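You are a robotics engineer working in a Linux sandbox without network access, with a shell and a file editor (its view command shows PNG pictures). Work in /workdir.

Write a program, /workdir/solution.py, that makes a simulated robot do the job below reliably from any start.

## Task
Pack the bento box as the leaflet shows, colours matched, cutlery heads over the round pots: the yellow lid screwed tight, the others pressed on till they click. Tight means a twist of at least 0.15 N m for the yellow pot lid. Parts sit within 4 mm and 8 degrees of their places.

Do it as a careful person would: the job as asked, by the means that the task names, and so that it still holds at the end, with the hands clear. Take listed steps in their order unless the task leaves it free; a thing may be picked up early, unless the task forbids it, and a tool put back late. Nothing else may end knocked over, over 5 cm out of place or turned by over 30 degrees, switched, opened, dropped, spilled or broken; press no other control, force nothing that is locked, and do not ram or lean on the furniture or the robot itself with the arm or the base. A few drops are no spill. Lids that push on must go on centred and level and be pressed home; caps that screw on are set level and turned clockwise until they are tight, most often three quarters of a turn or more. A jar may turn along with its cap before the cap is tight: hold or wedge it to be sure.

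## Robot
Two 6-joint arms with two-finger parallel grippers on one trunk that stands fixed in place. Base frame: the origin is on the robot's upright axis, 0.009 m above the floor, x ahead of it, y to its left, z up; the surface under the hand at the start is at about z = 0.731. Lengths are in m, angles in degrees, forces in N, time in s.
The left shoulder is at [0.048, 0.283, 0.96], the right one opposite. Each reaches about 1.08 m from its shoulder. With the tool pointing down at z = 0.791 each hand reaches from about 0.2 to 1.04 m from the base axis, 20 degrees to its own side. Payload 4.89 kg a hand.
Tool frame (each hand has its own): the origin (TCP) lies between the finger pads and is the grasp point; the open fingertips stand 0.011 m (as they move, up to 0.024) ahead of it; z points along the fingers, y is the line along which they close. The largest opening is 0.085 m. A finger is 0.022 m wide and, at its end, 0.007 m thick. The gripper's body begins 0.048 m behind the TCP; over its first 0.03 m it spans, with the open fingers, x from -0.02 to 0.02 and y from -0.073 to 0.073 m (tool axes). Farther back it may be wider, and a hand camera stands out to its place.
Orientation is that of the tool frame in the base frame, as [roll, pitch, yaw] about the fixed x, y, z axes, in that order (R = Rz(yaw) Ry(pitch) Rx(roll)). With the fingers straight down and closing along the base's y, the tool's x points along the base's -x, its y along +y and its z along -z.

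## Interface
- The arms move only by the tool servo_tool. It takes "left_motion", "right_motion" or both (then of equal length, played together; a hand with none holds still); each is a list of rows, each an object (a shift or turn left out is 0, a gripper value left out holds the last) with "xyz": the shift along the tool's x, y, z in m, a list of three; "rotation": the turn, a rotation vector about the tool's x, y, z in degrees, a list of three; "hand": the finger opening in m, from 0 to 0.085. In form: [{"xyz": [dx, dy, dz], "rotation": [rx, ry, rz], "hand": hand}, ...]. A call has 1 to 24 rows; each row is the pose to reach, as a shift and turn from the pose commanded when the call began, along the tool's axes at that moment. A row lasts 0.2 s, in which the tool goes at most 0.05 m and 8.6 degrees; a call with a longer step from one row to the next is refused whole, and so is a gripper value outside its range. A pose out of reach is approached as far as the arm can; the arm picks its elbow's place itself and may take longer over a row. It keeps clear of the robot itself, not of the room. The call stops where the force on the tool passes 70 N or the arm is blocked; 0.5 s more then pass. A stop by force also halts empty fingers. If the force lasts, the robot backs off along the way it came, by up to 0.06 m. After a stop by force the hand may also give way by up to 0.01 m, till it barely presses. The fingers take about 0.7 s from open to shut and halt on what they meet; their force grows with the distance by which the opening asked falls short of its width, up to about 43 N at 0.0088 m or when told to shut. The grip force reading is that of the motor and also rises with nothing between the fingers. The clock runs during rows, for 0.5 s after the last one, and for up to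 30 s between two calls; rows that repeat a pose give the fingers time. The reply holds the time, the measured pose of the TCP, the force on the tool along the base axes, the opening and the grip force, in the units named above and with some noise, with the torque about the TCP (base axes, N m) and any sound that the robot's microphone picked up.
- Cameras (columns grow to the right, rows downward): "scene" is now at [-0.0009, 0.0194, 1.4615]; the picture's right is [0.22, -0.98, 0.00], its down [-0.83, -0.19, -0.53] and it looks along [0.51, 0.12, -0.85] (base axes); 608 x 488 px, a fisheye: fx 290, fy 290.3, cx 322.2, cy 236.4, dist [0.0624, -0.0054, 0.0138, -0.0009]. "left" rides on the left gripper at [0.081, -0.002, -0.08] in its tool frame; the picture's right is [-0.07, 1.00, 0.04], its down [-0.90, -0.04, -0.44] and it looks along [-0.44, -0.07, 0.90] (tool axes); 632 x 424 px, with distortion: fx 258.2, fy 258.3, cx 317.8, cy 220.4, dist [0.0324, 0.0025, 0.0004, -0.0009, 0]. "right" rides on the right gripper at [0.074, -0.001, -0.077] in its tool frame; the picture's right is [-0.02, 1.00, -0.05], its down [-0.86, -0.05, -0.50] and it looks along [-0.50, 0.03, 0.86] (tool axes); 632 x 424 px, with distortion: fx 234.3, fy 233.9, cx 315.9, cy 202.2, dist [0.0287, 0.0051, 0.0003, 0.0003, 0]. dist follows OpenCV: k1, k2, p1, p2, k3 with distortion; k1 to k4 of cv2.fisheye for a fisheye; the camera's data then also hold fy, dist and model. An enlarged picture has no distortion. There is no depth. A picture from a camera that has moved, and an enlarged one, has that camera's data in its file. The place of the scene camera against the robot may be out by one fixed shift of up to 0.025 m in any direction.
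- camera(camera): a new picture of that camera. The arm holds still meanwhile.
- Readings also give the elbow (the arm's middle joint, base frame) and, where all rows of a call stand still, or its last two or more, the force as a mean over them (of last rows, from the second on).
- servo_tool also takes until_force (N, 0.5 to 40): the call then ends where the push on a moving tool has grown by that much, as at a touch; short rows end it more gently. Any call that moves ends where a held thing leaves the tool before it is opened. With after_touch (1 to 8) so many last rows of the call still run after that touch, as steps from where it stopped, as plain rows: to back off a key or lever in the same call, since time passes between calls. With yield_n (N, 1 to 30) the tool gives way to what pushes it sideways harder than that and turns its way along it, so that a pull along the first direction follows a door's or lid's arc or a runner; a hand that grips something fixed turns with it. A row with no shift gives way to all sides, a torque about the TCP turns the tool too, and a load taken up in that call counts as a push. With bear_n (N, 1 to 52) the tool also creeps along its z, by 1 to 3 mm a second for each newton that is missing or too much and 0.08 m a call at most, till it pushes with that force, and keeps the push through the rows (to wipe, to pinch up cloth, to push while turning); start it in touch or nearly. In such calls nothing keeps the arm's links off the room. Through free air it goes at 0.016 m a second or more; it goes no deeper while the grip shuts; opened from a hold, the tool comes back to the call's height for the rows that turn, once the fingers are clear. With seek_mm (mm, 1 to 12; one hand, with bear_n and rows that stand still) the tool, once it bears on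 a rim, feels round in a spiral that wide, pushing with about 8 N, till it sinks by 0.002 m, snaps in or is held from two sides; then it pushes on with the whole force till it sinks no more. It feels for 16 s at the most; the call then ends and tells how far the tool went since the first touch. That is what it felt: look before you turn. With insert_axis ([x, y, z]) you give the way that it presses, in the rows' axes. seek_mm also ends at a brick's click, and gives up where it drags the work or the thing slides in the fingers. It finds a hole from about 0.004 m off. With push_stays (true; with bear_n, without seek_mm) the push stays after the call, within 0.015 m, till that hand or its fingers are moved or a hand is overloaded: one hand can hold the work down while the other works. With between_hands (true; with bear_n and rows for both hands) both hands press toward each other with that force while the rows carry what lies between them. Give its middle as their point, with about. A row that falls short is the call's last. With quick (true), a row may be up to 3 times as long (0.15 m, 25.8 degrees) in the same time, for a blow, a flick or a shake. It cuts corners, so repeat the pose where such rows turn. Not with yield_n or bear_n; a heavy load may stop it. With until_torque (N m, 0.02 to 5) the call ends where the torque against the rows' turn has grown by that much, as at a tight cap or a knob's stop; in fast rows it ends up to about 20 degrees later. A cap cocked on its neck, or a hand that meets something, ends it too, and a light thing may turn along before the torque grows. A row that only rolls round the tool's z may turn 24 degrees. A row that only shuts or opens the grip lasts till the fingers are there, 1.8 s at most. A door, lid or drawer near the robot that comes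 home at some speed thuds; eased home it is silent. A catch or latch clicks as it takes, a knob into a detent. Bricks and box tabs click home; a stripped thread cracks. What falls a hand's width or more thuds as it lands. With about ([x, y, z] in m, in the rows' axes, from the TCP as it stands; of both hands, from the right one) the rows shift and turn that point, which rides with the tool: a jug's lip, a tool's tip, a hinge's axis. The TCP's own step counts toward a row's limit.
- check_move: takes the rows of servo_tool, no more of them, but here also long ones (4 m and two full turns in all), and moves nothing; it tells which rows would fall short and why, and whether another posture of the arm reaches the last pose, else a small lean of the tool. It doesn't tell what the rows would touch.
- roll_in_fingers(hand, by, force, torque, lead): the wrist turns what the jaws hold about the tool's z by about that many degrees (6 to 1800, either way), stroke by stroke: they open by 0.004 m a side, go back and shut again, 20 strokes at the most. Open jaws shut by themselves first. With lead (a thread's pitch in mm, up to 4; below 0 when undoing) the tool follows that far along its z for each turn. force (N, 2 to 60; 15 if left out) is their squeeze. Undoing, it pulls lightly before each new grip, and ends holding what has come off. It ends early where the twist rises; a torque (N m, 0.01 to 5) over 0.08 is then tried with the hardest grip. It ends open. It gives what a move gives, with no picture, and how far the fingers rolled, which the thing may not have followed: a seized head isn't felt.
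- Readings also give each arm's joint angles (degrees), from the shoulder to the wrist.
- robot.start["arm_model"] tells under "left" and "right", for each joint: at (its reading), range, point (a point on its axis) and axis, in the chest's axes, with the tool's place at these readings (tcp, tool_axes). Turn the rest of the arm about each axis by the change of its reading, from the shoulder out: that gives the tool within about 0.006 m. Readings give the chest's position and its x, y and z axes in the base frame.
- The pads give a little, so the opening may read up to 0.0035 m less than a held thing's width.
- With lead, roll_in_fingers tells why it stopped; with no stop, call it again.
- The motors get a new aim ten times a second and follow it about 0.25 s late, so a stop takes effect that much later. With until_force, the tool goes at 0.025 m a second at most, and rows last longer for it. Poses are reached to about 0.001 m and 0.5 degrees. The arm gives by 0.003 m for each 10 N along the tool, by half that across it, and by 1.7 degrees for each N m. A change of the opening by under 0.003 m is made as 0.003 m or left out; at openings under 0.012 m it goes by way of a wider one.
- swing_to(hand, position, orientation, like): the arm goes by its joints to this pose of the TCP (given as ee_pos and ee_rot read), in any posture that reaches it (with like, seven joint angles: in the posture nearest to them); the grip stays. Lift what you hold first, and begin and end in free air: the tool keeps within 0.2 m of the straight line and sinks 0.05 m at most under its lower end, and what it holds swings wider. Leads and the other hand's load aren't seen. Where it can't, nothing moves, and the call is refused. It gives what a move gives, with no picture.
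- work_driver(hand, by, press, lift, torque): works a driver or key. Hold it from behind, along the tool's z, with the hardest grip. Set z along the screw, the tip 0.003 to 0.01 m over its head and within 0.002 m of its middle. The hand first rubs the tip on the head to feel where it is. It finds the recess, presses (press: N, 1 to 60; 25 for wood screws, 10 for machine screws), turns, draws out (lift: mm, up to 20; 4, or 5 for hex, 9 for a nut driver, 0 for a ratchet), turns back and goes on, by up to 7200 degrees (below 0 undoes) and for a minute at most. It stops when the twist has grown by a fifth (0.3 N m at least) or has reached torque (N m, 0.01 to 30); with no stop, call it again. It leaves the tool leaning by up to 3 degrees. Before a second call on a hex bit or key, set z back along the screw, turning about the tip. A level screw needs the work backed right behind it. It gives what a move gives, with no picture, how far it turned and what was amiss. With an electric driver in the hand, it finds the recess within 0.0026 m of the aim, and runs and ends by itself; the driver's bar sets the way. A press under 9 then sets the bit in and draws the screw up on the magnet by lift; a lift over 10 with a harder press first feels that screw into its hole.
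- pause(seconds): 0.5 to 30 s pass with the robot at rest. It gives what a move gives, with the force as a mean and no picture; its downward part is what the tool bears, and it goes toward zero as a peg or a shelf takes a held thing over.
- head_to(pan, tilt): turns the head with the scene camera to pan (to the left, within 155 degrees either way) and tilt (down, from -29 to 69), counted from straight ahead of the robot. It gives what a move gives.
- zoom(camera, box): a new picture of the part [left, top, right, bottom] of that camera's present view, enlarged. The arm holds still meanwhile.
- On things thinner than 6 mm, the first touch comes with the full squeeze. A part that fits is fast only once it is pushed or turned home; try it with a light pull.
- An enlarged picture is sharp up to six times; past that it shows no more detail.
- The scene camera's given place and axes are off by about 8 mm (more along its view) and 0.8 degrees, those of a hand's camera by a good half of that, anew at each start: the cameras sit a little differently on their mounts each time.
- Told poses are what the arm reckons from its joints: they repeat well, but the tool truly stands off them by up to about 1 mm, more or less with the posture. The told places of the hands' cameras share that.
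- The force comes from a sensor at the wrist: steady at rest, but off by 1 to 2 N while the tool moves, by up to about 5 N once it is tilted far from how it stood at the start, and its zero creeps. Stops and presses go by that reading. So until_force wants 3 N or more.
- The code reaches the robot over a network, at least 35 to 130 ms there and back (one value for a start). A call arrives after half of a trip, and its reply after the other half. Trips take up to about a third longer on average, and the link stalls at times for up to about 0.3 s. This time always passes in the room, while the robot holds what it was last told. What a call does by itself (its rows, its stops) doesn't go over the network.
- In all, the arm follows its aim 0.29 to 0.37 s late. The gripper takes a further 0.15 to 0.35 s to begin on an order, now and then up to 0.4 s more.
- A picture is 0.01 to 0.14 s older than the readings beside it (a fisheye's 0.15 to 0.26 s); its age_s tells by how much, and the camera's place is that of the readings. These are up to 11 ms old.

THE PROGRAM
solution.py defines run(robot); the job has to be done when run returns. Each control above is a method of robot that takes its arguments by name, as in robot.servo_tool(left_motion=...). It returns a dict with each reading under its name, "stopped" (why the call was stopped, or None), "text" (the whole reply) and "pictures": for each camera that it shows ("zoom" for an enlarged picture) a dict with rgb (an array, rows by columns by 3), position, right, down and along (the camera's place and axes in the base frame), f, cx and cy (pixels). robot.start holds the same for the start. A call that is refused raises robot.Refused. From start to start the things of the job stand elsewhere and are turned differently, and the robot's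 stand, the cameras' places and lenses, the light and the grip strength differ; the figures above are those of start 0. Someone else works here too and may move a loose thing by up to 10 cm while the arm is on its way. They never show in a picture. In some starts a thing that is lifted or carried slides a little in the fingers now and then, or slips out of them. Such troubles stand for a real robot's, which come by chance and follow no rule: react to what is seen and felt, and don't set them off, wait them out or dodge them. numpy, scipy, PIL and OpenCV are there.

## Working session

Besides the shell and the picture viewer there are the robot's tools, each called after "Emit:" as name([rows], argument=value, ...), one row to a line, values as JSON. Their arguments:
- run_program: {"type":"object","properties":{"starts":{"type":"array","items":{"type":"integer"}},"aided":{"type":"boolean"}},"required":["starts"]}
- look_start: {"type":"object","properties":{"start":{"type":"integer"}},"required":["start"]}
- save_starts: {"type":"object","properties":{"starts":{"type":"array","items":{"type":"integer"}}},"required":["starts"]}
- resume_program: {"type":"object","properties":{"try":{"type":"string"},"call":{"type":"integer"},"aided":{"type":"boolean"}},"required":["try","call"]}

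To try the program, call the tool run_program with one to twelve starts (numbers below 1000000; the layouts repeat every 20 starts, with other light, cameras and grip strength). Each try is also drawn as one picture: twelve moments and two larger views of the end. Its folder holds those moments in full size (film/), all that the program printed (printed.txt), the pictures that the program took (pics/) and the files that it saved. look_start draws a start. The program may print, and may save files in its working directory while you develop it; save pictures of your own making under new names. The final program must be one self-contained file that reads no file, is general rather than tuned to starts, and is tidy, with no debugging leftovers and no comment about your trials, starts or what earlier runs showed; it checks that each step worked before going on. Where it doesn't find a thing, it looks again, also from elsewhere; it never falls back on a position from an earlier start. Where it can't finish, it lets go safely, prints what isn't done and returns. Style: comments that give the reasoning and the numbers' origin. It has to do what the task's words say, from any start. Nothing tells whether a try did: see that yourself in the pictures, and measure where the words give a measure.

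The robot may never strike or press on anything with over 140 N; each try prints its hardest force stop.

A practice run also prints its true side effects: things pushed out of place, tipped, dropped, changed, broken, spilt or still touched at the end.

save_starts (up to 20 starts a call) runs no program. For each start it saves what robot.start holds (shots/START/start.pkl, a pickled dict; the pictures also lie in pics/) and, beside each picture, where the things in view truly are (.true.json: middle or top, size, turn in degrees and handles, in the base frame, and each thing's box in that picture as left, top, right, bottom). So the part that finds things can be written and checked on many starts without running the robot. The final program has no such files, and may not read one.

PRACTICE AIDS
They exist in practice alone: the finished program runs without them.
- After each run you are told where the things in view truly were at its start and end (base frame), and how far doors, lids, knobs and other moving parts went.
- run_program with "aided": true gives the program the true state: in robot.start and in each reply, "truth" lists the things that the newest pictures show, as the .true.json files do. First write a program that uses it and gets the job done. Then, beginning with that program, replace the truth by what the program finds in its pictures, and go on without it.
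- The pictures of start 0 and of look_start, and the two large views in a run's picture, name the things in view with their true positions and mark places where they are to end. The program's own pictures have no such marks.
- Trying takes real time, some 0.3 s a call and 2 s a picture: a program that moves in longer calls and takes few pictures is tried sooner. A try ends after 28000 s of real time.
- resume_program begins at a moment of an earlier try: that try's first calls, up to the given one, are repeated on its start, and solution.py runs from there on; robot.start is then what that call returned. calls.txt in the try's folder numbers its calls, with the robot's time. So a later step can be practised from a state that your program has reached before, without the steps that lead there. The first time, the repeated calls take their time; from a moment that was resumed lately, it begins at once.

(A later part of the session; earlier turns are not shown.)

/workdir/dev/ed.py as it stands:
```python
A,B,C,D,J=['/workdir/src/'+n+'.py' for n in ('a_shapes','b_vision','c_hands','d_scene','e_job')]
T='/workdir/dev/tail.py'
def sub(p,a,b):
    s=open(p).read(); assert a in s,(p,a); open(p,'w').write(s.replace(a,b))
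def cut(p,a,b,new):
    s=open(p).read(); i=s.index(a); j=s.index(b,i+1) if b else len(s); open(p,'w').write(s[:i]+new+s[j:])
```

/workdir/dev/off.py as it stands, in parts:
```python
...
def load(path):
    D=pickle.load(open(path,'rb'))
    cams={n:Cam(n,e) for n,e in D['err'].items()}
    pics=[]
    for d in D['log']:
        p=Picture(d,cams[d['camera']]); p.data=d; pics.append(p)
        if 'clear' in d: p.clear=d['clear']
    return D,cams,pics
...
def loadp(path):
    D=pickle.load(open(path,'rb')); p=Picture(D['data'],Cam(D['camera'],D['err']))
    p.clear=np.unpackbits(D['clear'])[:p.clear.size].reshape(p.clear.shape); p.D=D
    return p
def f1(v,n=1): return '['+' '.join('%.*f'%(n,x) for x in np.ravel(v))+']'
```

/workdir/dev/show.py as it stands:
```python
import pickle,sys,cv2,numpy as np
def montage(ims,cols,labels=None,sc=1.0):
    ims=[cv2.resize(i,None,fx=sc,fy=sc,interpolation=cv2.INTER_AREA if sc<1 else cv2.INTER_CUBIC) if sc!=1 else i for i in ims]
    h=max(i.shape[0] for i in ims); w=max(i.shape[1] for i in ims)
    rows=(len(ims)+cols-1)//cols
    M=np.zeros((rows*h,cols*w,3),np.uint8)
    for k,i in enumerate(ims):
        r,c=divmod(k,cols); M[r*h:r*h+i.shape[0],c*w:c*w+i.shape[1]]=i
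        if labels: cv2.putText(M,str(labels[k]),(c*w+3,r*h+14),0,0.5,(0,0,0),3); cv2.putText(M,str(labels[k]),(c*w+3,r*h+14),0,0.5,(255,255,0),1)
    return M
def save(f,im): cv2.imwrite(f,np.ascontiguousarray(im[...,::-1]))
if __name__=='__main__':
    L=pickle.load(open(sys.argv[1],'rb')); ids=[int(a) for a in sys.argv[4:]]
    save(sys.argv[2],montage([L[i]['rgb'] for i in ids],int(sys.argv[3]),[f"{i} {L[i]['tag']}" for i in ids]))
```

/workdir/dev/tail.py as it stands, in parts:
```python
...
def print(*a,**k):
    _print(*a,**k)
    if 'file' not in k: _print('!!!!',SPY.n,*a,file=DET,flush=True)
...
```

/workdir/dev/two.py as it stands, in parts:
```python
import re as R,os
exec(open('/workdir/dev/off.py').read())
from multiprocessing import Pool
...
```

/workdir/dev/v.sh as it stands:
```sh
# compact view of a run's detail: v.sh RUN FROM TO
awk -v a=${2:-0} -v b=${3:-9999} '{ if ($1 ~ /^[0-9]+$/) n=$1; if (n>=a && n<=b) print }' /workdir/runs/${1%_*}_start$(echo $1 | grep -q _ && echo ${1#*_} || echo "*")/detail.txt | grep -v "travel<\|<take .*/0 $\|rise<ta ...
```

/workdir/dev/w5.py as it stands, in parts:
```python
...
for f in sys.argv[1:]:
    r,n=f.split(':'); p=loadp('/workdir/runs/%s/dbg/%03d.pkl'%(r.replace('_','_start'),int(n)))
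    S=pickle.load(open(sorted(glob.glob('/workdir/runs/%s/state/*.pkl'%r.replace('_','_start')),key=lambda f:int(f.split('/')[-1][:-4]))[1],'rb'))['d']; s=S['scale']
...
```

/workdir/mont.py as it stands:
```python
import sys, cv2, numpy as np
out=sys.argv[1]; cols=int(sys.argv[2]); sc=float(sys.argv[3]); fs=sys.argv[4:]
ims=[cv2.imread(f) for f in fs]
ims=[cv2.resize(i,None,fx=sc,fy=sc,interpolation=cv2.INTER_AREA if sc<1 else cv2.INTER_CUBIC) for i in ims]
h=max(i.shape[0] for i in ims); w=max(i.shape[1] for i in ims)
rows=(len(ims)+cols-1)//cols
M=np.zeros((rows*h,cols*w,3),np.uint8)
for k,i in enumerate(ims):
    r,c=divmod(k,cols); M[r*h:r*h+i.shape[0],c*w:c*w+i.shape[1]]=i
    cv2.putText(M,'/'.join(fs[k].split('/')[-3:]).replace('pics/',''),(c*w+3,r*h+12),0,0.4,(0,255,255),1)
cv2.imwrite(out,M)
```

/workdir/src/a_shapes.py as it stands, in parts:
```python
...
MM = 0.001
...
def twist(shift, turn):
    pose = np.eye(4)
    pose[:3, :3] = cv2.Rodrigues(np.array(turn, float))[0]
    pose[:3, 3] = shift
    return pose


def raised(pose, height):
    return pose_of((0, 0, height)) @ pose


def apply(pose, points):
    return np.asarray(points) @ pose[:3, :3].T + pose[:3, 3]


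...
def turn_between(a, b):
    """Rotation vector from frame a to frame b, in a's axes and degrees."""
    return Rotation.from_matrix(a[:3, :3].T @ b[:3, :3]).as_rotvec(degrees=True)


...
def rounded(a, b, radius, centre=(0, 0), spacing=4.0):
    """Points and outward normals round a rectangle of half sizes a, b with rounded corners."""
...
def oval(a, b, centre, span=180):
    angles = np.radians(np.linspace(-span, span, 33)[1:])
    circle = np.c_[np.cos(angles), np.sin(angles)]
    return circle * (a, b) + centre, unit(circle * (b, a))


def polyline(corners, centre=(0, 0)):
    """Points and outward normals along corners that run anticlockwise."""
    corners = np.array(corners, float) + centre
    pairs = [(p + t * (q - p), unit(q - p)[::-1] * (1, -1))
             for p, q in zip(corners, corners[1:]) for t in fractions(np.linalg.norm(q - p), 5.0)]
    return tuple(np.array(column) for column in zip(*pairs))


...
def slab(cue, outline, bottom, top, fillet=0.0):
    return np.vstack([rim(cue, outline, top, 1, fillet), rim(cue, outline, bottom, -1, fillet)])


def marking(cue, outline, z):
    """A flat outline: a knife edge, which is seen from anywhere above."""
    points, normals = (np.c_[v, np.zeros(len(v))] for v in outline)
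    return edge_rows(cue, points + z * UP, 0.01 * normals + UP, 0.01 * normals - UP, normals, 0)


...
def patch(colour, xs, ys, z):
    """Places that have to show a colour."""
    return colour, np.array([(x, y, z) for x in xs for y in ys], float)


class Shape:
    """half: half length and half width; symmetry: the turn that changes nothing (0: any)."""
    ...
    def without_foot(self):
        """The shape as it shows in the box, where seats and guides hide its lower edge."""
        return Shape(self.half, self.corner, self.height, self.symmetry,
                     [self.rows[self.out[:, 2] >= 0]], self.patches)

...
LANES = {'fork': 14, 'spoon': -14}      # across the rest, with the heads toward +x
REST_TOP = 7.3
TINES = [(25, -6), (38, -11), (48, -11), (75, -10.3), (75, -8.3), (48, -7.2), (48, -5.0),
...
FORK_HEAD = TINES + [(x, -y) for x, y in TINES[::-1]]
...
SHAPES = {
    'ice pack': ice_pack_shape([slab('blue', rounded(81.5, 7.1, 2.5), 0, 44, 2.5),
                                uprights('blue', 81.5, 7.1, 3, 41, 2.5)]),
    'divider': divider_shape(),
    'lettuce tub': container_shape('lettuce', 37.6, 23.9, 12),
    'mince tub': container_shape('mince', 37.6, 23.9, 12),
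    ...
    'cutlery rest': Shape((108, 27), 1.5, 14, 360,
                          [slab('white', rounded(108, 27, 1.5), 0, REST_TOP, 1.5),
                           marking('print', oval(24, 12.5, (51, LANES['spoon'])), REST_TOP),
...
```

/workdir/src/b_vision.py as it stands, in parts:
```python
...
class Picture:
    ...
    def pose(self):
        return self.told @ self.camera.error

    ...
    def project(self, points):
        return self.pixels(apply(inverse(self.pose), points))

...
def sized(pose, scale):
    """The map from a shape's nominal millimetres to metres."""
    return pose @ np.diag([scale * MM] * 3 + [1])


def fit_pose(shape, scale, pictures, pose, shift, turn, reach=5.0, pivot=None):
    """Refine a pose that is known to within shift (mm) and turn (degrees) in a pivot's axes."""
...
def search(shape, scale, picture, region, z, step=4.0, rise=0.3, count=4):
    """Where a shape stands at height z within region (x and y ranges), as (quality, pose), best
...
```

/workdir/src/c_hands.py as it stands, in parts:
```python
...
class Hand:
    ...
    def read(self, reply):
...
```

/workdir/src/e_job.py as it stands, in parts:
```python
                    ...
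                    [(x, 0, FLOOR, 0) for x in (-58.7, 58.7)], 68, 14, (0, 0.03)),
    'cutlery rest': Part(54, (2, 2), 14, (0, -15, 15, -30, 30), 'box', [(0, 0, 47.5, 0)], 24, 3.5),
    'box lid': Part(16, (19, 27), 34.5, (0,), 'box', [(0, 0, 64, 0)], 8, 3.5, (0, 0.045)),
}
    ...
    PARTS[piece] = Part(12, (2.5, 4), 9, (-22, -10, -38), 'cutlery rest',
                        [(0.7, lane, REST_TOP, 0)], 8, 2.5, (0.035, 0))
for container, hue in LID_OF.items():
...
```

```bash
cd /workdir; cat > dev/levels.py <<'EOF'
import glob,re,sys,pickle,numpy as np,collections
R=collections.defaultdict(list); S=collections.defaultdict(list); X=collections.defaultdict(list); ex=None
for d in sorted(sum((glob.glob('/workdir/runs/%s_start*'%a) for a in sys.argv[1:]),[])):
    first={};last={};sz={};tog={}
    for f in sorted(glob.glob(d+'/dbg/*.pkl')):
        T=pickle.load(open(f,'rb')).get('truth') or []
        D={t['name']:t for t in T}
        for t in T:
            first.setdefault(t['name'],t); last[t['name']]=t; ex=t
            if 'cutlery rest' in D and t['name'].startswith('travel'): tog[t['name']]=(t,D['cutlery rest'])
            if 'bento box' in D and t['name']=='cutlery rest': tog[t['name']]=(t,D['bento box'])
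    if 'bento lid' not in first: continue
    L=open(d+'/detail.txt').read(); m=re.search(r'scale (\S+) table (\S+)',L)
    if not m or 'left: []' not in L: continue
    s=float(m[1])
    for n in first:
        R[n].append((last[n]['centre'][2]-first[n]['centre'][2])*1000/s); S[n].append(np.array(first[n]['size'])*1000/s)
    tb=np.mean([t['centre'][2]-t['size'][2]/2 for n,t in first.items() if 'divider' not in n and n in('bento box','ice pack','lettuce tub','mince tub','travel fork','cutlery rest','green tub lid','red pot lid','bento lid')])
    X['table'].append(1000*(float(m[2])-tb))
    for n,(t,r) in tog.items():
        a=np.radians(r.get('yaw',r.get('turn',0))); X[n].append(1000*np.subtract(t['centre'],r['centre'])[:2]@(np.cos(a),np.sin(a))/s)
print(ex)
for n in R: print(n,len(R[n]),'rise %.2f +- %.2f'%(np.mean(R[n]),np.std(R[n])),'size',np.mean(S[n],0).round(2))
for n in X: print(n,'%.2f'%np.mean(X[n]),np.sort(X[n]).round(1))
EOF
python3 dev/levels.py '02[12568]' '03[12]'
```

```text
{'name': 'bento lid', 'centre': [0.498, 0.086, 0.826], 'size': [0.248, 0.191, 0.038], 'yaw': 79.0, 'tilt': 0, 'foot_top_z': [0.807, 0.845]}
bento box 31 rise 0.00 +- 0.00 size [226.93 172.96  72.07]
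ice pack 31 rise 4.19 +- 0.46 size [ 23.85 164.12  44.03]
divider 31 rise -1.07 +- 0.28 size [101.01   3.91  44.03]
lettuce tub 31 rise 4.22 +- 0.42 size [75.84 48.08 37.98]
mince tub 31 rise 4.22 +- 0.42 size [75.84 48.08 37.98]
salsa pot 31 rise 4.22 +- 0.42 size [45.47 45.47 37.98]
dressing pot 31 rise 4.22 +- 0.42 size [37.61 37.61 37.98]
travel fork 31 rise 55.96 +- 0.49 size [149.92  21.9    8.87]
travel spoon 31 rise 55.96 +- 0.49 size [149.92  24.83   8.87]
cutlery rest 31 rise 48.06 +- 0.39 size [216.04  54.03  14.  ]
green tub lid 31 rise 34.01 +- 0.43 size [83.21 55.1  11.01]
brown tub lid 31 rise 34.01 +- 0.43 size [83.21 55.1  11.01]
red pot lid 31 rise 34.11 +- 0.43 size [53.15 53.15 11.01]
yellow pot lid 31 rise 34.15 +- 0.43 size [45.29 45.29 11.01]
bento lid 31 rise 64.46 +- 0.43 size [234.95 180.82  35.96]
table -0.28 [-1.  -0.8 -0.8 -0.6 -0.6 -0.5 -0.5 -0.5 -0.4 -0.4 -0.4 -0.4 -0.3 -0.3
 -0.3 -0.3 -0.2 -0.2 -0.1 -0.1 -0.1 -0.1 -0.1 -0.1 -0.1 -0.1 -0.1 -0.
  0.1  0.1  0.2]
travel fork 0.14 [-1.2 -1.  -0.9 -0.7 -0.6 -0.5 -0.5 -0.4 -0.3 -0.3 -0.2 -0.   0.   0.
  0.   0.1  0.2  0.2  0.3  0.3  0.4  0.5  0.5  0.7  0.7  0.8  1.   1.
  1.4  1.4  1.8]
travel spoon 0.24 [-1.9 -1.5 -1.2 -1.  -0.7 -0.7 -0.7 -0.7 -0.3 -0.3 -0.2 -0.2 -0.2 -0.2
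 -0.   0.3  0.3  0.3  0.4  0.5  0.5  0.6  0.7  0.9  0.9  1.2  1.5  1.7
  2.   2.3  3.4]
cutlery rest -0.18 [-2.  -1.2 -1.1 -1.  -1.  -1.  -0.9 -0.9 -0.9 -0.9 -0.9 -0.2 -0.2 -0.1
 -0.1  0.   0.   0.   0.   0.   0.   0.   0.   0.1  0.2  0.8  0.9  0.9
  1.   1.   1.9]
```

```bash
cd /workdir; cat > dev/rest.py <<'EOF'
exec(open('/workdir/dev/off.py').read())
import re,collections
def mk(top,fil,mark):
    return Shape((108, 27), 1.5, 14, 360,
        [slab('white', rounded(108, 27, 1.5), 0, top, fil), marking('print', oval(24, 12.5, (51, LANES['spoon'])), mark),
         marking('print', polyline(FORK_HEAD, (0, LANES['fork'])), mark)]
        + [marking('print', polyline(side, (0, y)), mark) for y in LANES.values() for side in ([(0, 6), (-55, 6)], [(-55, -6), (0, -6)])],
        [patch('white', (-98, -88, 88, 98), (-17, 0, 17), top)]).without_foot()
V={'old':(mk(7.3,1.5,7.3),47.5,0),'new':(mk(8,1.5,8.2),48,0),'new z1':(mk(8,1.5,8.2),48,1),'f2.5':(mk(8,2.5,8.2),48,0),'f2.5 z1':(mk(8,2.5,8.2),48,1),'f.7 z1':(mk(8,0.7,8.2),48,1)}
R=collections.defaultdict(list)
for d in sorted(sum((glob.glob('/workdir/runs/%s_start*'%a) for a in sys.argv[1:]),[])):
    L=open(d+'/detail.txt').read(); m=re.search(r'scale (\S+) table (\S+)',L); k=re.search(r'(\d+) fit inspect cutlery rest',L)
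    if not m or not k: continue
    s,tb=float(m[1]),float(m[2]); p=loadp('%s/dbg/%03d.pkl'%(d,int(k[1])))
    t=[x for x in p.D['truth'] or [] if x['name']=='cutlery rest']
    if not t: continue
    g=[f for f in p.D['fits'] if f[0]=='cutlery rest'][0][2]
    for n,(sh,z,fz) in V.items():
        g=raised(g,tb+z*s*MM-g[2,3]); po,su=fit_pose(sh,s,[p],g,(2,2,fz),(0,0,2),3.0)
        e=1000*(po[:3,3]-t[0]['centre'])@po[:3,0]; away=np.sign((po[:3,3]-p.pose[:3,3])@po[:3,0])
        R[n].append((su,e,e*away,1000*(po-g)[2,3],away))
for n,r in R.items(): print(n,len(r),'mean',f1(np.mean(r,0),2),'sd',f1(np.std(r,0),2))
EOF
python3 dev/rest.py '02[12568]' '03[12]'
```

```text
old 32 mean [0.86 -0.29 0.49 0.00 -0.81] sd [0.07 0.77 0.66 0.00 0.58]
new 32 mean [0.85 0.34 -0.38 0.00 -0.81] sd [0.09 0.60 0.58 0.00 0.58]
new z1 32 mean [0.89 -0.01 0.11 -0.77 -0.81] sd [0.07 0.62 0.61 0.62 0.58]
f2.5 32 mean [0.85 0.19 -0.24 0.00 -0.81] sd [0.08 0.64 0.63 0.00 0.58]
f2.5 z1 32 mean [0.88 0.11 -0.06 -0.15 -0.81] sd [0.07 0.64 0.64 0.66 0.58]
f.7 z1 32 mean [0.90 -0.11 0.27 -1.27 -0.81] sd [0.07 0.63 0.57 0.58 0.58]
```

```bash
cd /workdir; cat > dev/torq.py <<'EOF'
import glob,re,sys,numpy as np,collections
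R=collections.defaultdict(list)
def P(l):
    m=re.search(r'p \[(.*?)\] \[(.*?)\] F \[(.*?)\] T \[(.*?)\]',l); return [np.array(g.split(),float) for g in m.groups()]
for d in sorted(sum((glob.glob('/workdir/runs/%s_start*/detail.txt'%a) for a in sys.argv[1:]),[])):
    for l in open(d):
        if ' move<set_in' in l: h=P(l); fs=[]
        if 'feel<lower<set_in' in l: fs.append(P(l))
        m=re.match(r'== lower (spoon|fork|cutlery rest) (\w+) off \[(\S+) (\S+) (\S+)\]',l)
        if m and fs:
            for k,f in enumerate(fs[1:]):
                a=np.radians(f[1][2]-180); ty=(f[3]-h[3])[:2]@(-np.sin(a),np.cos(a))
                last=k==len(fs)-2
                R[m[1],m[2]=='True' and last].append((round(-float(m[5])+f[0][2]-fs[-1][0][2],1),int(100*ty)))
            fs=[]
for k,r in R.items():
    if k[0]!='cutlery rest': print(k,' '.join('%.1f:%d'%x for x in sorted(r) if x[0]<6.5))
EOF
python3 dev/torq.py '02[2568]' '03[1238]'
```

```text
('fork', False) 3.2:0 3.4:-4 3.6:-10 3.7:-12 4.0:-7 4.0:15 4.1:-18 4.1:5 4.2:-10 4.2:8 4.3:9 4.4:7 4.5:27 4.6:-1 4.6:11 4.7:-12 4.7:-11 4.7:11 4.8:-14 4.9:8 5.0:7 5.3:-3 5.5:-12 5.5:-1 5.5:22 5.6:-10 5.6:6 5.6:8 5.6:14 5.7:19 5.8:-9 5.8:13 5.8:22 5.8:23 5.9:5 5.9:12 5.9:14 6.0:3 6.0:3 6.0:8 6.1:1 6.1:1
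('fork', True) -0.6:1 -0.4:9 -0.3:-20 -0.1:3 0.1:3 0.4:-4 0.5:-11 0.5:0 0.6:-1 0.8:-14 0.8:-6 0.8:-3 0.8:15 0.9:-2 0.9:7 0.9:8 1.0:-10 1.0:-6 1.0:-2 1.1:-7 1.1:2 1.1:5 1.2:-3 1.2:9 1.3:-10 1.3:-7 1.3:0 1.3:3 1.3:5 1.4:2 1.5:3 1.5:4 2.0:15 2.2:-4 2.4:0 2.5:9 2.6:10
('spoon', True) -0.7:-5 -0.5:13 -0.1:-1 0.5:14 0.6:0 0.7:-5 0.7:6 0.7:8 0.8:0 0.8:6 0.9:-1 0.9:8 0.9:10 0.9:11 1.0:-3 1.0:1 1.0:2 1.1:7 1.1:12 1.2:1 1.2:13 1.3:-2 1.4:12 1.4:15 1.5:-1 1.5:9 1.5:12 1.6:-5 1.6:3 1.6:3 1.6:4 1.6:7 1.6:9 1.7:17 1.8:-8 1.8:0 2.0:11 2.2:9
('spoon', False) 3.2:-4
```

```bash
cd /workdir; for r in 038_start16 033_start14 033_start10 038_start18 038_start17 038_start19; do grep "fit inspect fork" runs/$r/detail.txt | awk -v r=$r '{printf "runs/%s/dbg/%03d.jpg\n", r, $1}'; done > /tmp/l; python3 mont.py /tmp/m.png 3 0.8 $(cat /tmp/l); W=150 sh dev/v.sh 038_16 0 999 | grep -B9 -A5 "held fork seen"
```

```text
467 l move<sight<set_in 2 p [491.4 -12.3 842.3] [-179.9 0.2 -101.7] F [0.5 0.8 -0.1] T [-0.10 0.09 0.01] w 12.4/32 
 466 fit remeasure cutlery rest 0.73 d [-0.0 -0.5 0.0] [0.0 0.0 -0.0] at [517.3 39.9 779.3] 78.4
 469 fit held fork 0.86 d [-1.0 0.0 -0.1] [0.0 0.0 -0.2] at [495.8 9.1 815.0] 78.1
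 469 fit held fork 0.83 d [-0.1 0.1 -0.8] [0.0 -0.0 -0.2] at [496.0 10.0 814.3] 78.1
 469 fit held fork 0.66 d [-0.1 0.4 0.3] [0.0 0.0 -0.1] at [495.7 10.1 810.4] 78.2
 469 fit held fork 0.75 d [-0.1 0.5 5.0] [0.0 0.0 -0.1] at [495.6 10.1 810.1] 78.2
 469 fit held fork 0.94 d [-1.4 0.0 3.1] [0.0 -0.7 -0.2] at [495.8 8.8 814.3] 78.1
 469 fit held fork 0.84 d [-3.7 0.3 0.4] [0.0 0.2 -0.1] at [496.2 12.4 811.6] 78.2
 469 fit held fork 0.97 d [0.1 -0.1 7.3] [-0.0 0.5 -0.4] at [495.0 4.2 818.4] 77.9
== held fork seen [1.4 0.0 0.9] tilt 0.9
470 l move<set_in 3 p [499.4 23.0 843.4] [180.0 -0.8 -101.2] F [0.2 -0.1 0.3] T [0.00 0.02 0.01] w 12.4/31 
471 l feel<lower<set_in 5 p [499.9 22.9 826.5] [180.0 -0.8 -101.3] F [-0.2 0.5 0.7] T [-0.05 -0.03 0.04] w 12.4/32 
472 l feel<lower<set_in 12 p [499.1 22.8 817.5] [-180.0 -0.4 -101.3] F [0.3 0.6 0.7] T [0.01 0.04 0.02] w 12.4/32 stopped in row 10 
== lower fork True off [0.1 0.2 -2.4] [-0.0 -0.3 -0.0]
473 l fingers<let_go 2 p [499.0 22.8 817.4] [-179.9 -0.8 -101.3] F [0.3 0.1 0.1] T [-0.03 0.04 0.03] w 15.2/0 
```

View /tmp/m.png

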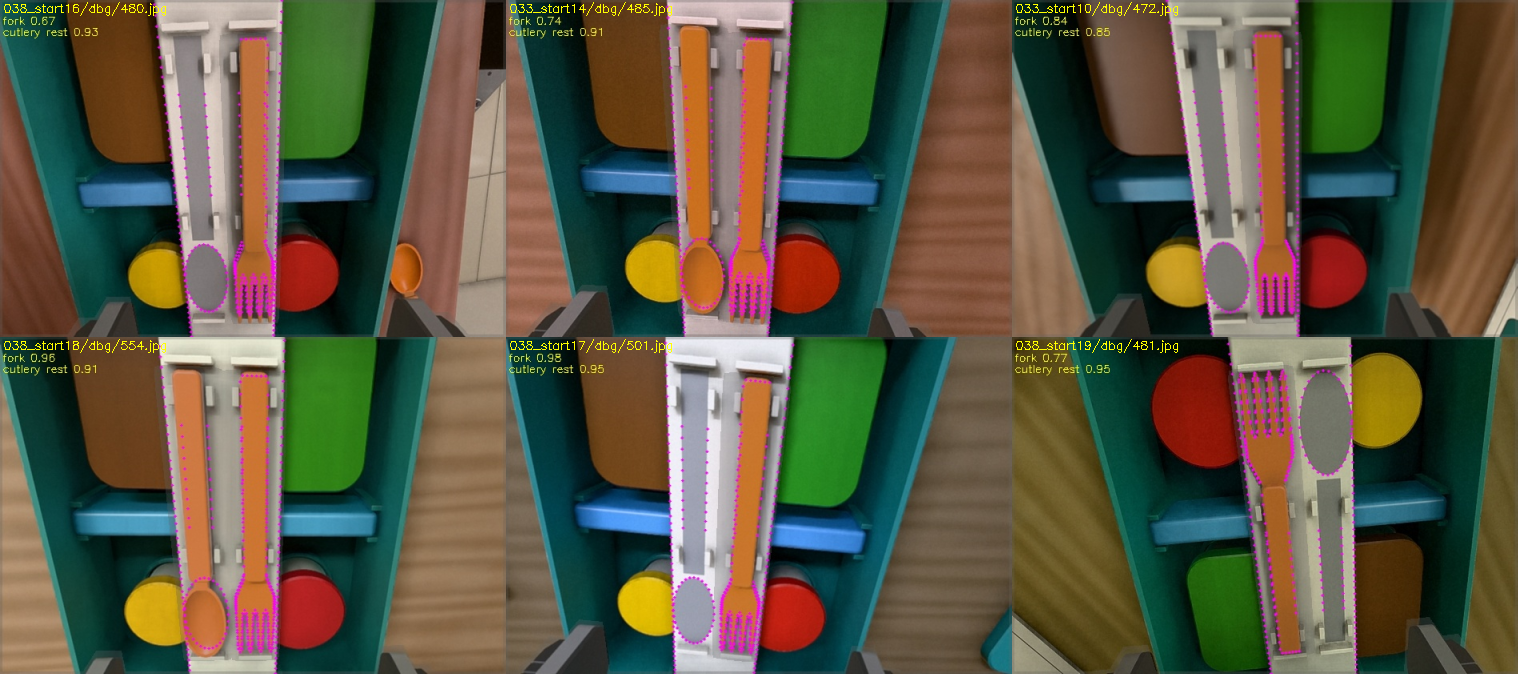

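```bash
cd /workdir; cat > /tmp/t.py <<'EOF'
exec(open('/workdir/dev/off.py').read())
import re
ims=[]
for f in open('/tmp/l').read().split():
    p=loadp(f[:-3]+'pkl'); n,s,po,su=[x for x in p.D['fits'] if x[0]=='fork'][0]
    u,v=p.project(apply(sized(po,s),np.array([[68,-8,2.]])))[0]
    im=cv2.getRectSubPix(p.D['data']['rgb'],(110,80),(u,v)); ims.append(cv2.resize(im,None,fx=4,fy=4,interpolation=cv2.INTER_CUBIC))
cv2.imwrite('/tmp/m.png',np.vstack([np.hstack(ims[:3]),np.hstack(ims[3:])])[...,::-1])
EOF
python3 /tmp/t.py
```

```text
(no output)
```

View /tmp/m.png

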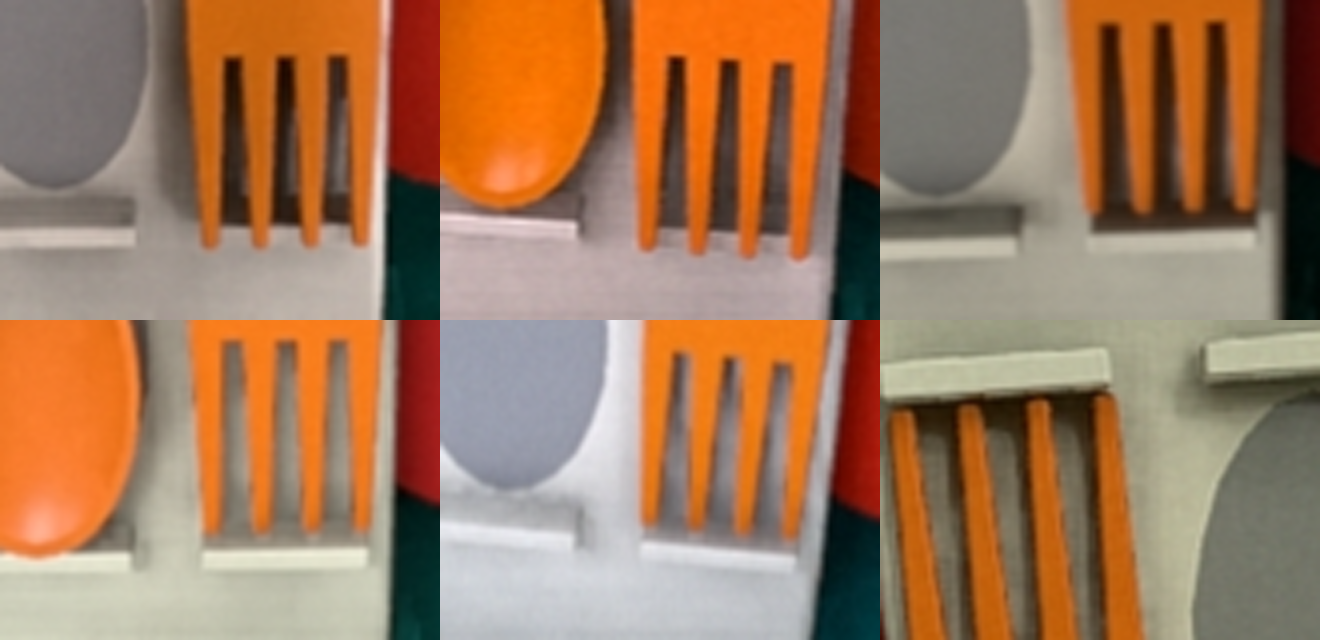

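```bash
cd /workdir; grep -n "REST_TOP\|47\.5\|64, 0" src/*.py; cat > /tmp/e.py <<'EOF'
exec(open('/workdir/dev/ed.py').read())
sub(A,"REST_TOP = 7.3","REST_TOP = 8.0")
sub(A,"0, REST_TOP, 1.5)","0, REST_TOP, 2.3)")
sub(J,"(0, 0, 47.5, 0)","(0, 0, 48, 0)")
sub(J,"(0, 0, 64, 0)","(0, 0, 64.4, 0)")
sub(J,"(0.7, lane, REST_TOP, 0)","(-0.2, lane, REST_TOP, 0)")
EOF
grep -q "REST_TOP = 7.3" src/a_shapes.py && python3 /tmp/e.py; cat > dev/pitch.py <<'EOF'
exec(open('/workdir/dev/off.py').read())
import re,collections
R=collections.defaultdict(list)
for d in sorted(sum((glob.glob('/workdir/runs/%s_start*'%a) for a in sys.argv[1:]),[])):
    L=open(d+'/detail.txt').read(); m=re.search(r'scale (\S+) table (\S+)',L)
    if not m: continue
    s,tb=float(m[1]),float(m[2])
    for k,n in re.findall(r'(\d+) fit inspect (fork|spoon)',L):
        p=loadp('%s/dbg/%03d.pkl'%(d,int(k))); sh=SHAPES[n].without_foot()
        g=[f for f in p.D['fits'] if f[0]==n][0][2]; g=raised(g,tb+56*s*MM-g[2,3])
        hull=cv2.convexHull(p.project(apply(sized(g,s),sh.hull+4*np.sign(sh.hull)*(1,1,0))).astype(np.int32)); cv2.fillConvexPoly(p.clear,hull,1)
        fs=[fit_pose(sh,s,[p],g,(2,2,0),(0,0,2),3.0)]
        for e in (1,-1): fs.append(fit_pose(sh,s,[p],g@twist((e*1.5*MM,0,3*s*MM),(0,-e*6/150,0)),(2,2,0),(0,0,2),3.0))
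        po,su=fit_pose(sh,s,[p],g,(2,2,2),(0,2,2),5.0)
        R[n].append((fs[0][1]-max(fs[1][1],fs[2][1]),d[14:].replace('start',''),f1([f[1] for f in fs],2),'free %.2f z %.1f p %.1f'%(su,1000*(po-g)[2,3],turn_between(g,po)[1])))
for n,r in R.items():
    print(n,len(r),f1(sorted(x[0] for x in r),2))
    for x in sorted(r)[:8]: print('  ',*x[1:])
EOF
python3 dev/pitch.py '02[2568]' '03[1238]'
```

```text
src/a_shapes.py:260:REST_TOP = 7.3
src/a_shapes.py:333:                          [slab('white', rounded(108, 27, 1.5), 0, REST_TOP, 1.5),
src/a_shapes.py:334:                           marking('print', oval(24, 12.5, (51, LANES['spoon'])), REST_TOP),
src/a_shapes.py:335:                           marking('print', polyline(FORK_HEAD, (0, LANES['fork'])), REST_TOP)]
src/a_shapes.py:336:                          + [marking('print', polyline(side, (0, y)), REST_TOP)
src/a_shapes.py:339:                          [patch('white', (-98, -88, 88, 98), (-17, 0, 17), REST_TOP)]),
src/e_job.py:39:    'cutlery rest': Part(54, (2, 2), 14, (0, -15, 15, -30, 30), 'box', [(0, 0, 47.5, 0)], 24, 3.5),
src/e_job.py:40:    'box lid': Part(16, (19, 27), 34.5, (0,), 'box', [(0, 0, 64, 0)], 8, 3.5, (0, 0.045)),
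src/e_job.py:44:                        [(0.7, lane, REST_TOP, 0)], 8, 2.5, (0.035, 0))
fork 38 [-0.22 -0.07 -0.05 -0.05 -0.04 -0.01 -0.01 0.01 0.01 0.02 0.02 0.03 0.04 0.04 0.05 0.05 0.06 0.06 0.07 0.08 0.09 0.09 0.09 0.11 0.13 0.13 0.14 0.15 0.15 0.15 0.16 0.16 0.16 0.16 0.17 0.19 0.21 0.21]
   038_16 [0.77 0.99 0.80] free 0.92 z 2.2 p -2.6
   038_15 [0.83 0.52 0.90] free 0.84 z 0.2 p 0.0
   038_19 [0.75 0.75 0.79] free 0.94 z -0.6 p 1.3
   025_28 [0.91 0.80 0.95] free 0.98 z 0.8 p 1.0
   032_44 [0.76 0.80 0.69] free 0.86 z -1.2 p 0.0
   022_8 [0.78 0.52 0.79] free 0.92 z -4.2 p -0.6
   033_10 [0.85 0.62 0.87] free 0.85 z -0.1 p -0.4
   033_14 [0.92 0.91 0.91] free 0.99 z 3.3 p -2.2
spoon 38 [-0.23 -0.13 -0.04 -0.01 -0.01 -0.01 0.00 0.00 0.01 0.02 0.02 0.02 0.02 0.02 0.03 0.03 0.04 0.04 0.04 0.04 0.04 0.05 0.05 0.06 0.07 0.07 0.10 0.10 0.10 0.10 0.11 0.11 0.13 0.14 0.18 0.19 0.19 0.26]
   033_14 [0.75 0.47 0.97] free 0.96 z 1.5 p -0.2
   038_15 [0.81 0.59 0.94] free 0.91 z 1.4 p 0.4
   033_12 [0.91 0.46 0.95] free 0.98 z -0.2 p 0.4
   038_17 [0.96 0.44 0.97] free 0.96 z -1.1 p 0.6
   032_44 [0.92 0.93 0.73] free 0.93 z -1.2 p 0.8
   022_6 [0.91 0.92 0.76] free 0.95 z -0.9 p 0.4
   028_47 [0.90 0.90 0.74] free 0.91 z 0.3 p -0.4
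   022_2 [0.87 0.86 0.75] free 0.89 z 0.1 p -0.2
```

```bash
cd /workdir; grep -c "REST_TOP = 8.0" src/a_shapes.py; sed -i 's/R\[n\].append((fs\[0\]\[1\]-max(fs\[1\]\[1\],fs\[2\]\[1\]),/R[n].append((-1000*max(apply(sized(po,s),[(75,0,0),(-75,0,0)])[:,2]-g[2,3]),/; s/sorted(x\[0\] for x in r),2)/sorted(x[0] for x in r),1)/; s/sorted(r)\[:8\]/sorted(r)[:5]/' dev/pitch.py; python3 dev/pitch.py '02[2568]' '03[1238]'
cat > dev/heights.py <<'EOF'
import glob,re,sys,collections
R=collections.defaultdict(list)
for d in sorted(sum((glob.glob('/workdir/runs/%s_start*/detail.txt'%a) for a in sys.argv[1:]),[])):
    h=0
    for l in open(d):
        if '== approach' in l: h=0
        m=re.match(r'== held (.*) seen \[(\S+) \S+ (\S+)\]',l)
        if m: h+=float(m[3])
        m=re.match(r'== lower (.*) True off \[(\S+) (\S+) (\S+)\]',l)
        if m and 'set_in' in prev: R[m[1]].append((round(-float(m[4])+h,1),round(h,1),d[14:].split('/')[0].replace('start','')))
        prev=l
for n,r in R.items():
    r.sort(); print(n,len(r),'min %.1f q1 %.1f med %.1f q3 %.1f'%(r[0][0],r[len(r)//4][0],r[len(r)//2][0],r[3*len(r)//4][0]),' '.join('%.1f(%.1f %s)'%x for x in r[-5:]))
EOF
python3 dev/heights.py '02[568]' '03[1238]'
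```

```text
1
fork 38 [-6.0 -5.7 -2.2 -1.5 -1.1 -1.1 -1.1 -0.9 -0.8 -0.7 -0.6 -0.5 -0.4 -0.3 -0.3 -0.3 -0.2 -0.1 -0.0 -0.0 0.1 0.1 0.3 0.3 0.3 0.4 0.4 0.4 0.5 0.5 0.6 0.7 0.8 0.9 1.1 1.2 1.6 3.4]
   033_14 [0.92 0.91 0.91] free 0.99 z 3.3 p -2.2
   038_16 [0.77 0.99 0.80] free 0.92 z 2.2 p -2.6
   025_28 [0.91 0.80 0.95] free 0.98 z 0.8 p 1.0
   026_25 [0.83 0.65 0.78] free 0.96 z 0.0 p 1.1
   028_47 [0.86 0.66 0.80] free 0.89 z -1.1 p 1.6
spoon 38 [-2.6 -2.0 -2.0 -1.8 -1.8 -1.8 -1.8 -1.7 -1.6 -1.2 -1.1 -0.8 -0.8 -0.7 -0.5 -0.5 -0.4 -0.3 -0.3 -0.2 -0.2 -0.2 -0.2 -0.1 0.0 0.1 0.2 0.3 0.3 0.3 0.3 0.4 0.4 0.4 0.5 0.6 0.6 0.9]
   026_25 [0.95 0.86 0.76] free 0.91 z 1.7 p 0.7
   033_10 [0.92 0.48 0.88] free 0.91 z 1.3 p 0.6
   038_15 [0.81 0.59 0.94] free 0.91 z 1.4 p 0.4
   033_14 [0.75 0.47 0.97] free 0.96 z 1.5 p -0.2
   026_49 [0.77 0.72 0.75] free 0.94 z 0.9 p 0.8
ice pack 41 min -0.4 q1 -0.1 med -0.1 q3 0.1 0.3(0.0 025_20) 0.3(1.1 028_48) 0.4(0.6 028_43) 0.9(0.0 033_13) 3.5(3.5 033_10)
divider 72 min -2.6 q1 0.4 med 0.5 q3 0.7 5.4(5.8 028_42) 5.9(0.0 033_13) 6.1(6.9 028_48) 7.0(6.5 025_27) 22.5(10.4 025_25)
salsa pot 36 min -0.4 q1 -0.1 med 0.0 q3 0.2 0.3(0.8 026_23) 0.3(1.2 033_14) 0.4(0.3 025_29) 0.4(0.6 025_20) 0.5(0.3 038_17)
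dressing pot 36 min -0.3 q1 -0.1 med 0.0 q3 0.1 0.1(1.4 025_27) 0.2(0.7 025_20) 0.2(0.8 025_28) 0.3(0.5 032_44) 0.3(0.7 025_25)
mince tub 36 min -2.5 q1 -0.1 med 0.1 q3 0.1 0.2(1.0 028_43) 0.2(1.0 033_14) 0.3(0.1 038_18) 0.3(0.6 026_22) 0.4(0.0 038_17)
lettuce tub 35 min -2.1 q1 -0.1 med 0.0 q3 0.1 0.1(0.7 028_43) 0.1(0.7 033_13) 0.3(0.5 033_10) 0.3(1.1 026_21) 0.5(0.6 032_60)
yellow lid 34 min 3.7 q1 4.4 med 5.1 q3 5.4 5.6(0.2 025_28) 5.7(0.6 038_16) 5.8(0.6 033_12) 5.9(0.3 028_48) 7.7(2.9 033_13)
red lid 34 min -0.2 q1 1.3 med 1.5 q3 1.6 1.6(1.2 028_43) 1.7(0.0 033_13) 1.7(0.1 032_60) 1.7(0.3 028_40) 1.7(1.6 033_14)
brown lid 34 min 0.7 q1 1.2 med 1.3 q3 1.5 1.5(1.7 026_21) 1.6(0.8 033_12) 1.7(0.3 025_28) 1.7(0.5 028_48) 3.4(1.0 031_69)
green lid 34 min 0.9 q1 1.1 med 1.3 q3 1.5 1.7(0.7 028_48) 1.9(0.3 033_12) 2.0(1.0 028_42) 3.3(0.9 026_49) 3.6(0.8 031_69)
cutlery rest 34 min 0.1 q1 0.4 med 0.6 q3 0.7 0.8(0.2 032_67) 0.8(0.3 038_16) 0.8(1.1 032_85) 0.9(-0.3 038_15) 1.0(0.4 026_26)
spoon 33 min 0.4 q1 1.1 med 1.2 q3 1.4 1.5(-0.1 028_43) 1.5(0.8 032_85) 1.6(-0.2 028_40) 1.6(0.0 026_25) 6.2(6.9 031_69)
fork 32 min 0.8 q1 1.1 med 1.3 q3 1.5 2.3(-0.2 038_15) 2.7(0.1 033_10) 3.0(0.8 033_14) 3.3(0.9 038_16) 4.5(3.2 028_47)
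box lid 32 min 1.1 q1 1.3 med 1.5 q3 1.7 2.1(0.2 026_21) 2.4(0.1 026_26) 5.2(2.8 033_10) 7.1(5.7 025_24) 7.9(5.0 038_15)
```

```bash
cd /workdir; W=125 sh dev/v.sh 038_18 488 548 | grep "feel<lower\|== \|remeas\|find_box\|grips" | sed 's/feel<lower<set_in//; s/ w 1.*//'
```

```text
489 l fingers<grips<take 2 p [366.9 389.9 767.3] [-180.0 0.1 99.5] F [1.0 1.7 -0.1] T [-0.26 0.13 0.01]
 493 fit find_box box 1.00 d [-0.5 0.1 0.5] [0.0 0.0 0.0] at [586.1 51.1 740.9] -3.0
 493 fit remeasure cutlery rest 0.54 d [0.0 -0.1 0.0] [0.0 0.0 0.2] at [587.4 50.8 786.4] -2.8
== held fork seen [0.3 -0.1 -0.3] tilt 0.9
498 l  5 p [567.0 64.6 830.5] [-180.0 -0.8 -3.1] F [-0.1 1.4 0.0] T [-0.22 -0.04 0.00]
499 l  11 p [567.0 64.5 828.1] [180.0 -0.7 -3.1] F [1.4 1.0 1.0] T [-0.15 0.20 0.01]
501 l  12 p [567.0 64.0 828.0] [180.0 -0.7 -3.1] F [1.3 1.7 -0.1] T [-0.23 0.19 0.00]
503 l  12 p [566.6 66.1 827.1] [-179.9 -0.6 -3.1] F [0.1 2.1 -0.5] T [-0.31 0.01 0.01]
505 l  11 p [568.8 64.8 824.4] [-179.9 -0.8 -2.6] F [0.8 1.1 -0.9] T [-0.17 0.09 0.00]
507 l  10 p [564.8 64.7 823.0] [-179.9 -0.7 -2.6] F [0.6 2.4 0.6] T [-0.36 0.09 0.01]
== lower fork False off [-1.8 0.6 -3.2] [0.1 0.0 -0.2]
 510 fit find_box box 1.00 d [-0.0 -0.0 0.3] [0.0 0.0 -0.0] at [586.1 51.0 740.7] -3.0
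 510 fit remeasure cutlery rest 0.51 d [-0.0 0.2 0.0] [0.0 0.0 0.3] at [587.4 51.0 786.4] -2.5
== held fork seen [-0.3 -0.1 -0.3] tilt 0.3
515 l  5 p [566.6 64.8 830.3] [179.8 -0.6 -2.5] F [0.2 1.2 -0.6] T [-0.19 0.02 0.01]
516 l  11 p [567.3 64.6 823.6] [179.8 -1.2 -2.5] F [0.6 1.3 -0.3] T [-0.21 0.04 0.01]
518 l  9 p [567.2 64.4 826.6] [-179.7 -0.2 -2.5] F [0.5 0.7 -0.9] T [-0.10 0.06 0.00]
520 l  11 p [566.9 66.4 828.5] [179.8 -0.6 -2.5] F [0.2 1.6 0.3] T [-0.27 0.02 0.01]
522 l  12 p [568.7 65.1 823.7] [179.8 -1.0 -2.5] F [1.2 0.9 1.1] T [-0.13 0.00 0.01]
524 l  9 p [565.5 65.2 823.1] [-179.7 -0.9 -3.0] F [1.3 1.0 0.1] T [-0.16 0.20 0.00]
526 l  9 p [568.6 64.0 823.8] [179.9 -1.0 -2.6] F [0.6 1.6 0.1] T [-0.23 0.00 0.00]
528 l  9 p [566.1 66.1 826.3] [179.9 -0.8 -2.6] F [0.5 0.6 1.0] T [-0.11 0.04 0.00]
530 l  11 p [568.3 66.1 826.4] [179.9 -0.8 -2.6] F [0.1 1.1 -0.4] T [-0.15 0.00 0.00]
532 l  11 p [565.7 64.2 828.6] [179.9 -0.7 -2.6] F [0.6 1.9 -0.5] T [-0.28 0.08 0.01]
534 l  13 p [569.8 65.3 824.0] [179.9 -0.9 -2.6] F [-0.3 2.1 0.1] T [-0.28 -0.18 0.02]
536 l  9 p [564.5 65.4 822.9] [179.9 -0.6 -2.6] F [1.0 2.4 0.2] T [-0.35 0.14 0.00]
== lower fork False off [-2.4 -0.1 -3.4] [-0.1 -0.1 -0.0]
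 539 fit find_box box 1.00 d [0.1 -0.1 0.3] [0.0 0.0 0.0] at [586.2 50.9 740.7] -3.0
 539 fit remeasure cutlery rest 0.63 d [0.0 -0.9 0.0] [0.0 0.0 -0.3] at [587.4 50.0 786.4] -2.7
== held fork seen [0.1 0.3 0.7] tilt 1.2
544 l  5 p [567.5 64.7 831.1] [-179.8 0.4 -3.2] F [0.1 0.7 0.2] T [-0.11 -0.01 0.01]
545 l  11 p [567.7 64.5 821.8] [-179.8 0.8 -3.2] F [1.1 0.2 0.7] T [-0.04 0.15 0.00]
== lower fork True off [0.4 0.1 -1.2] [0.2 -0.5 0.3]
```

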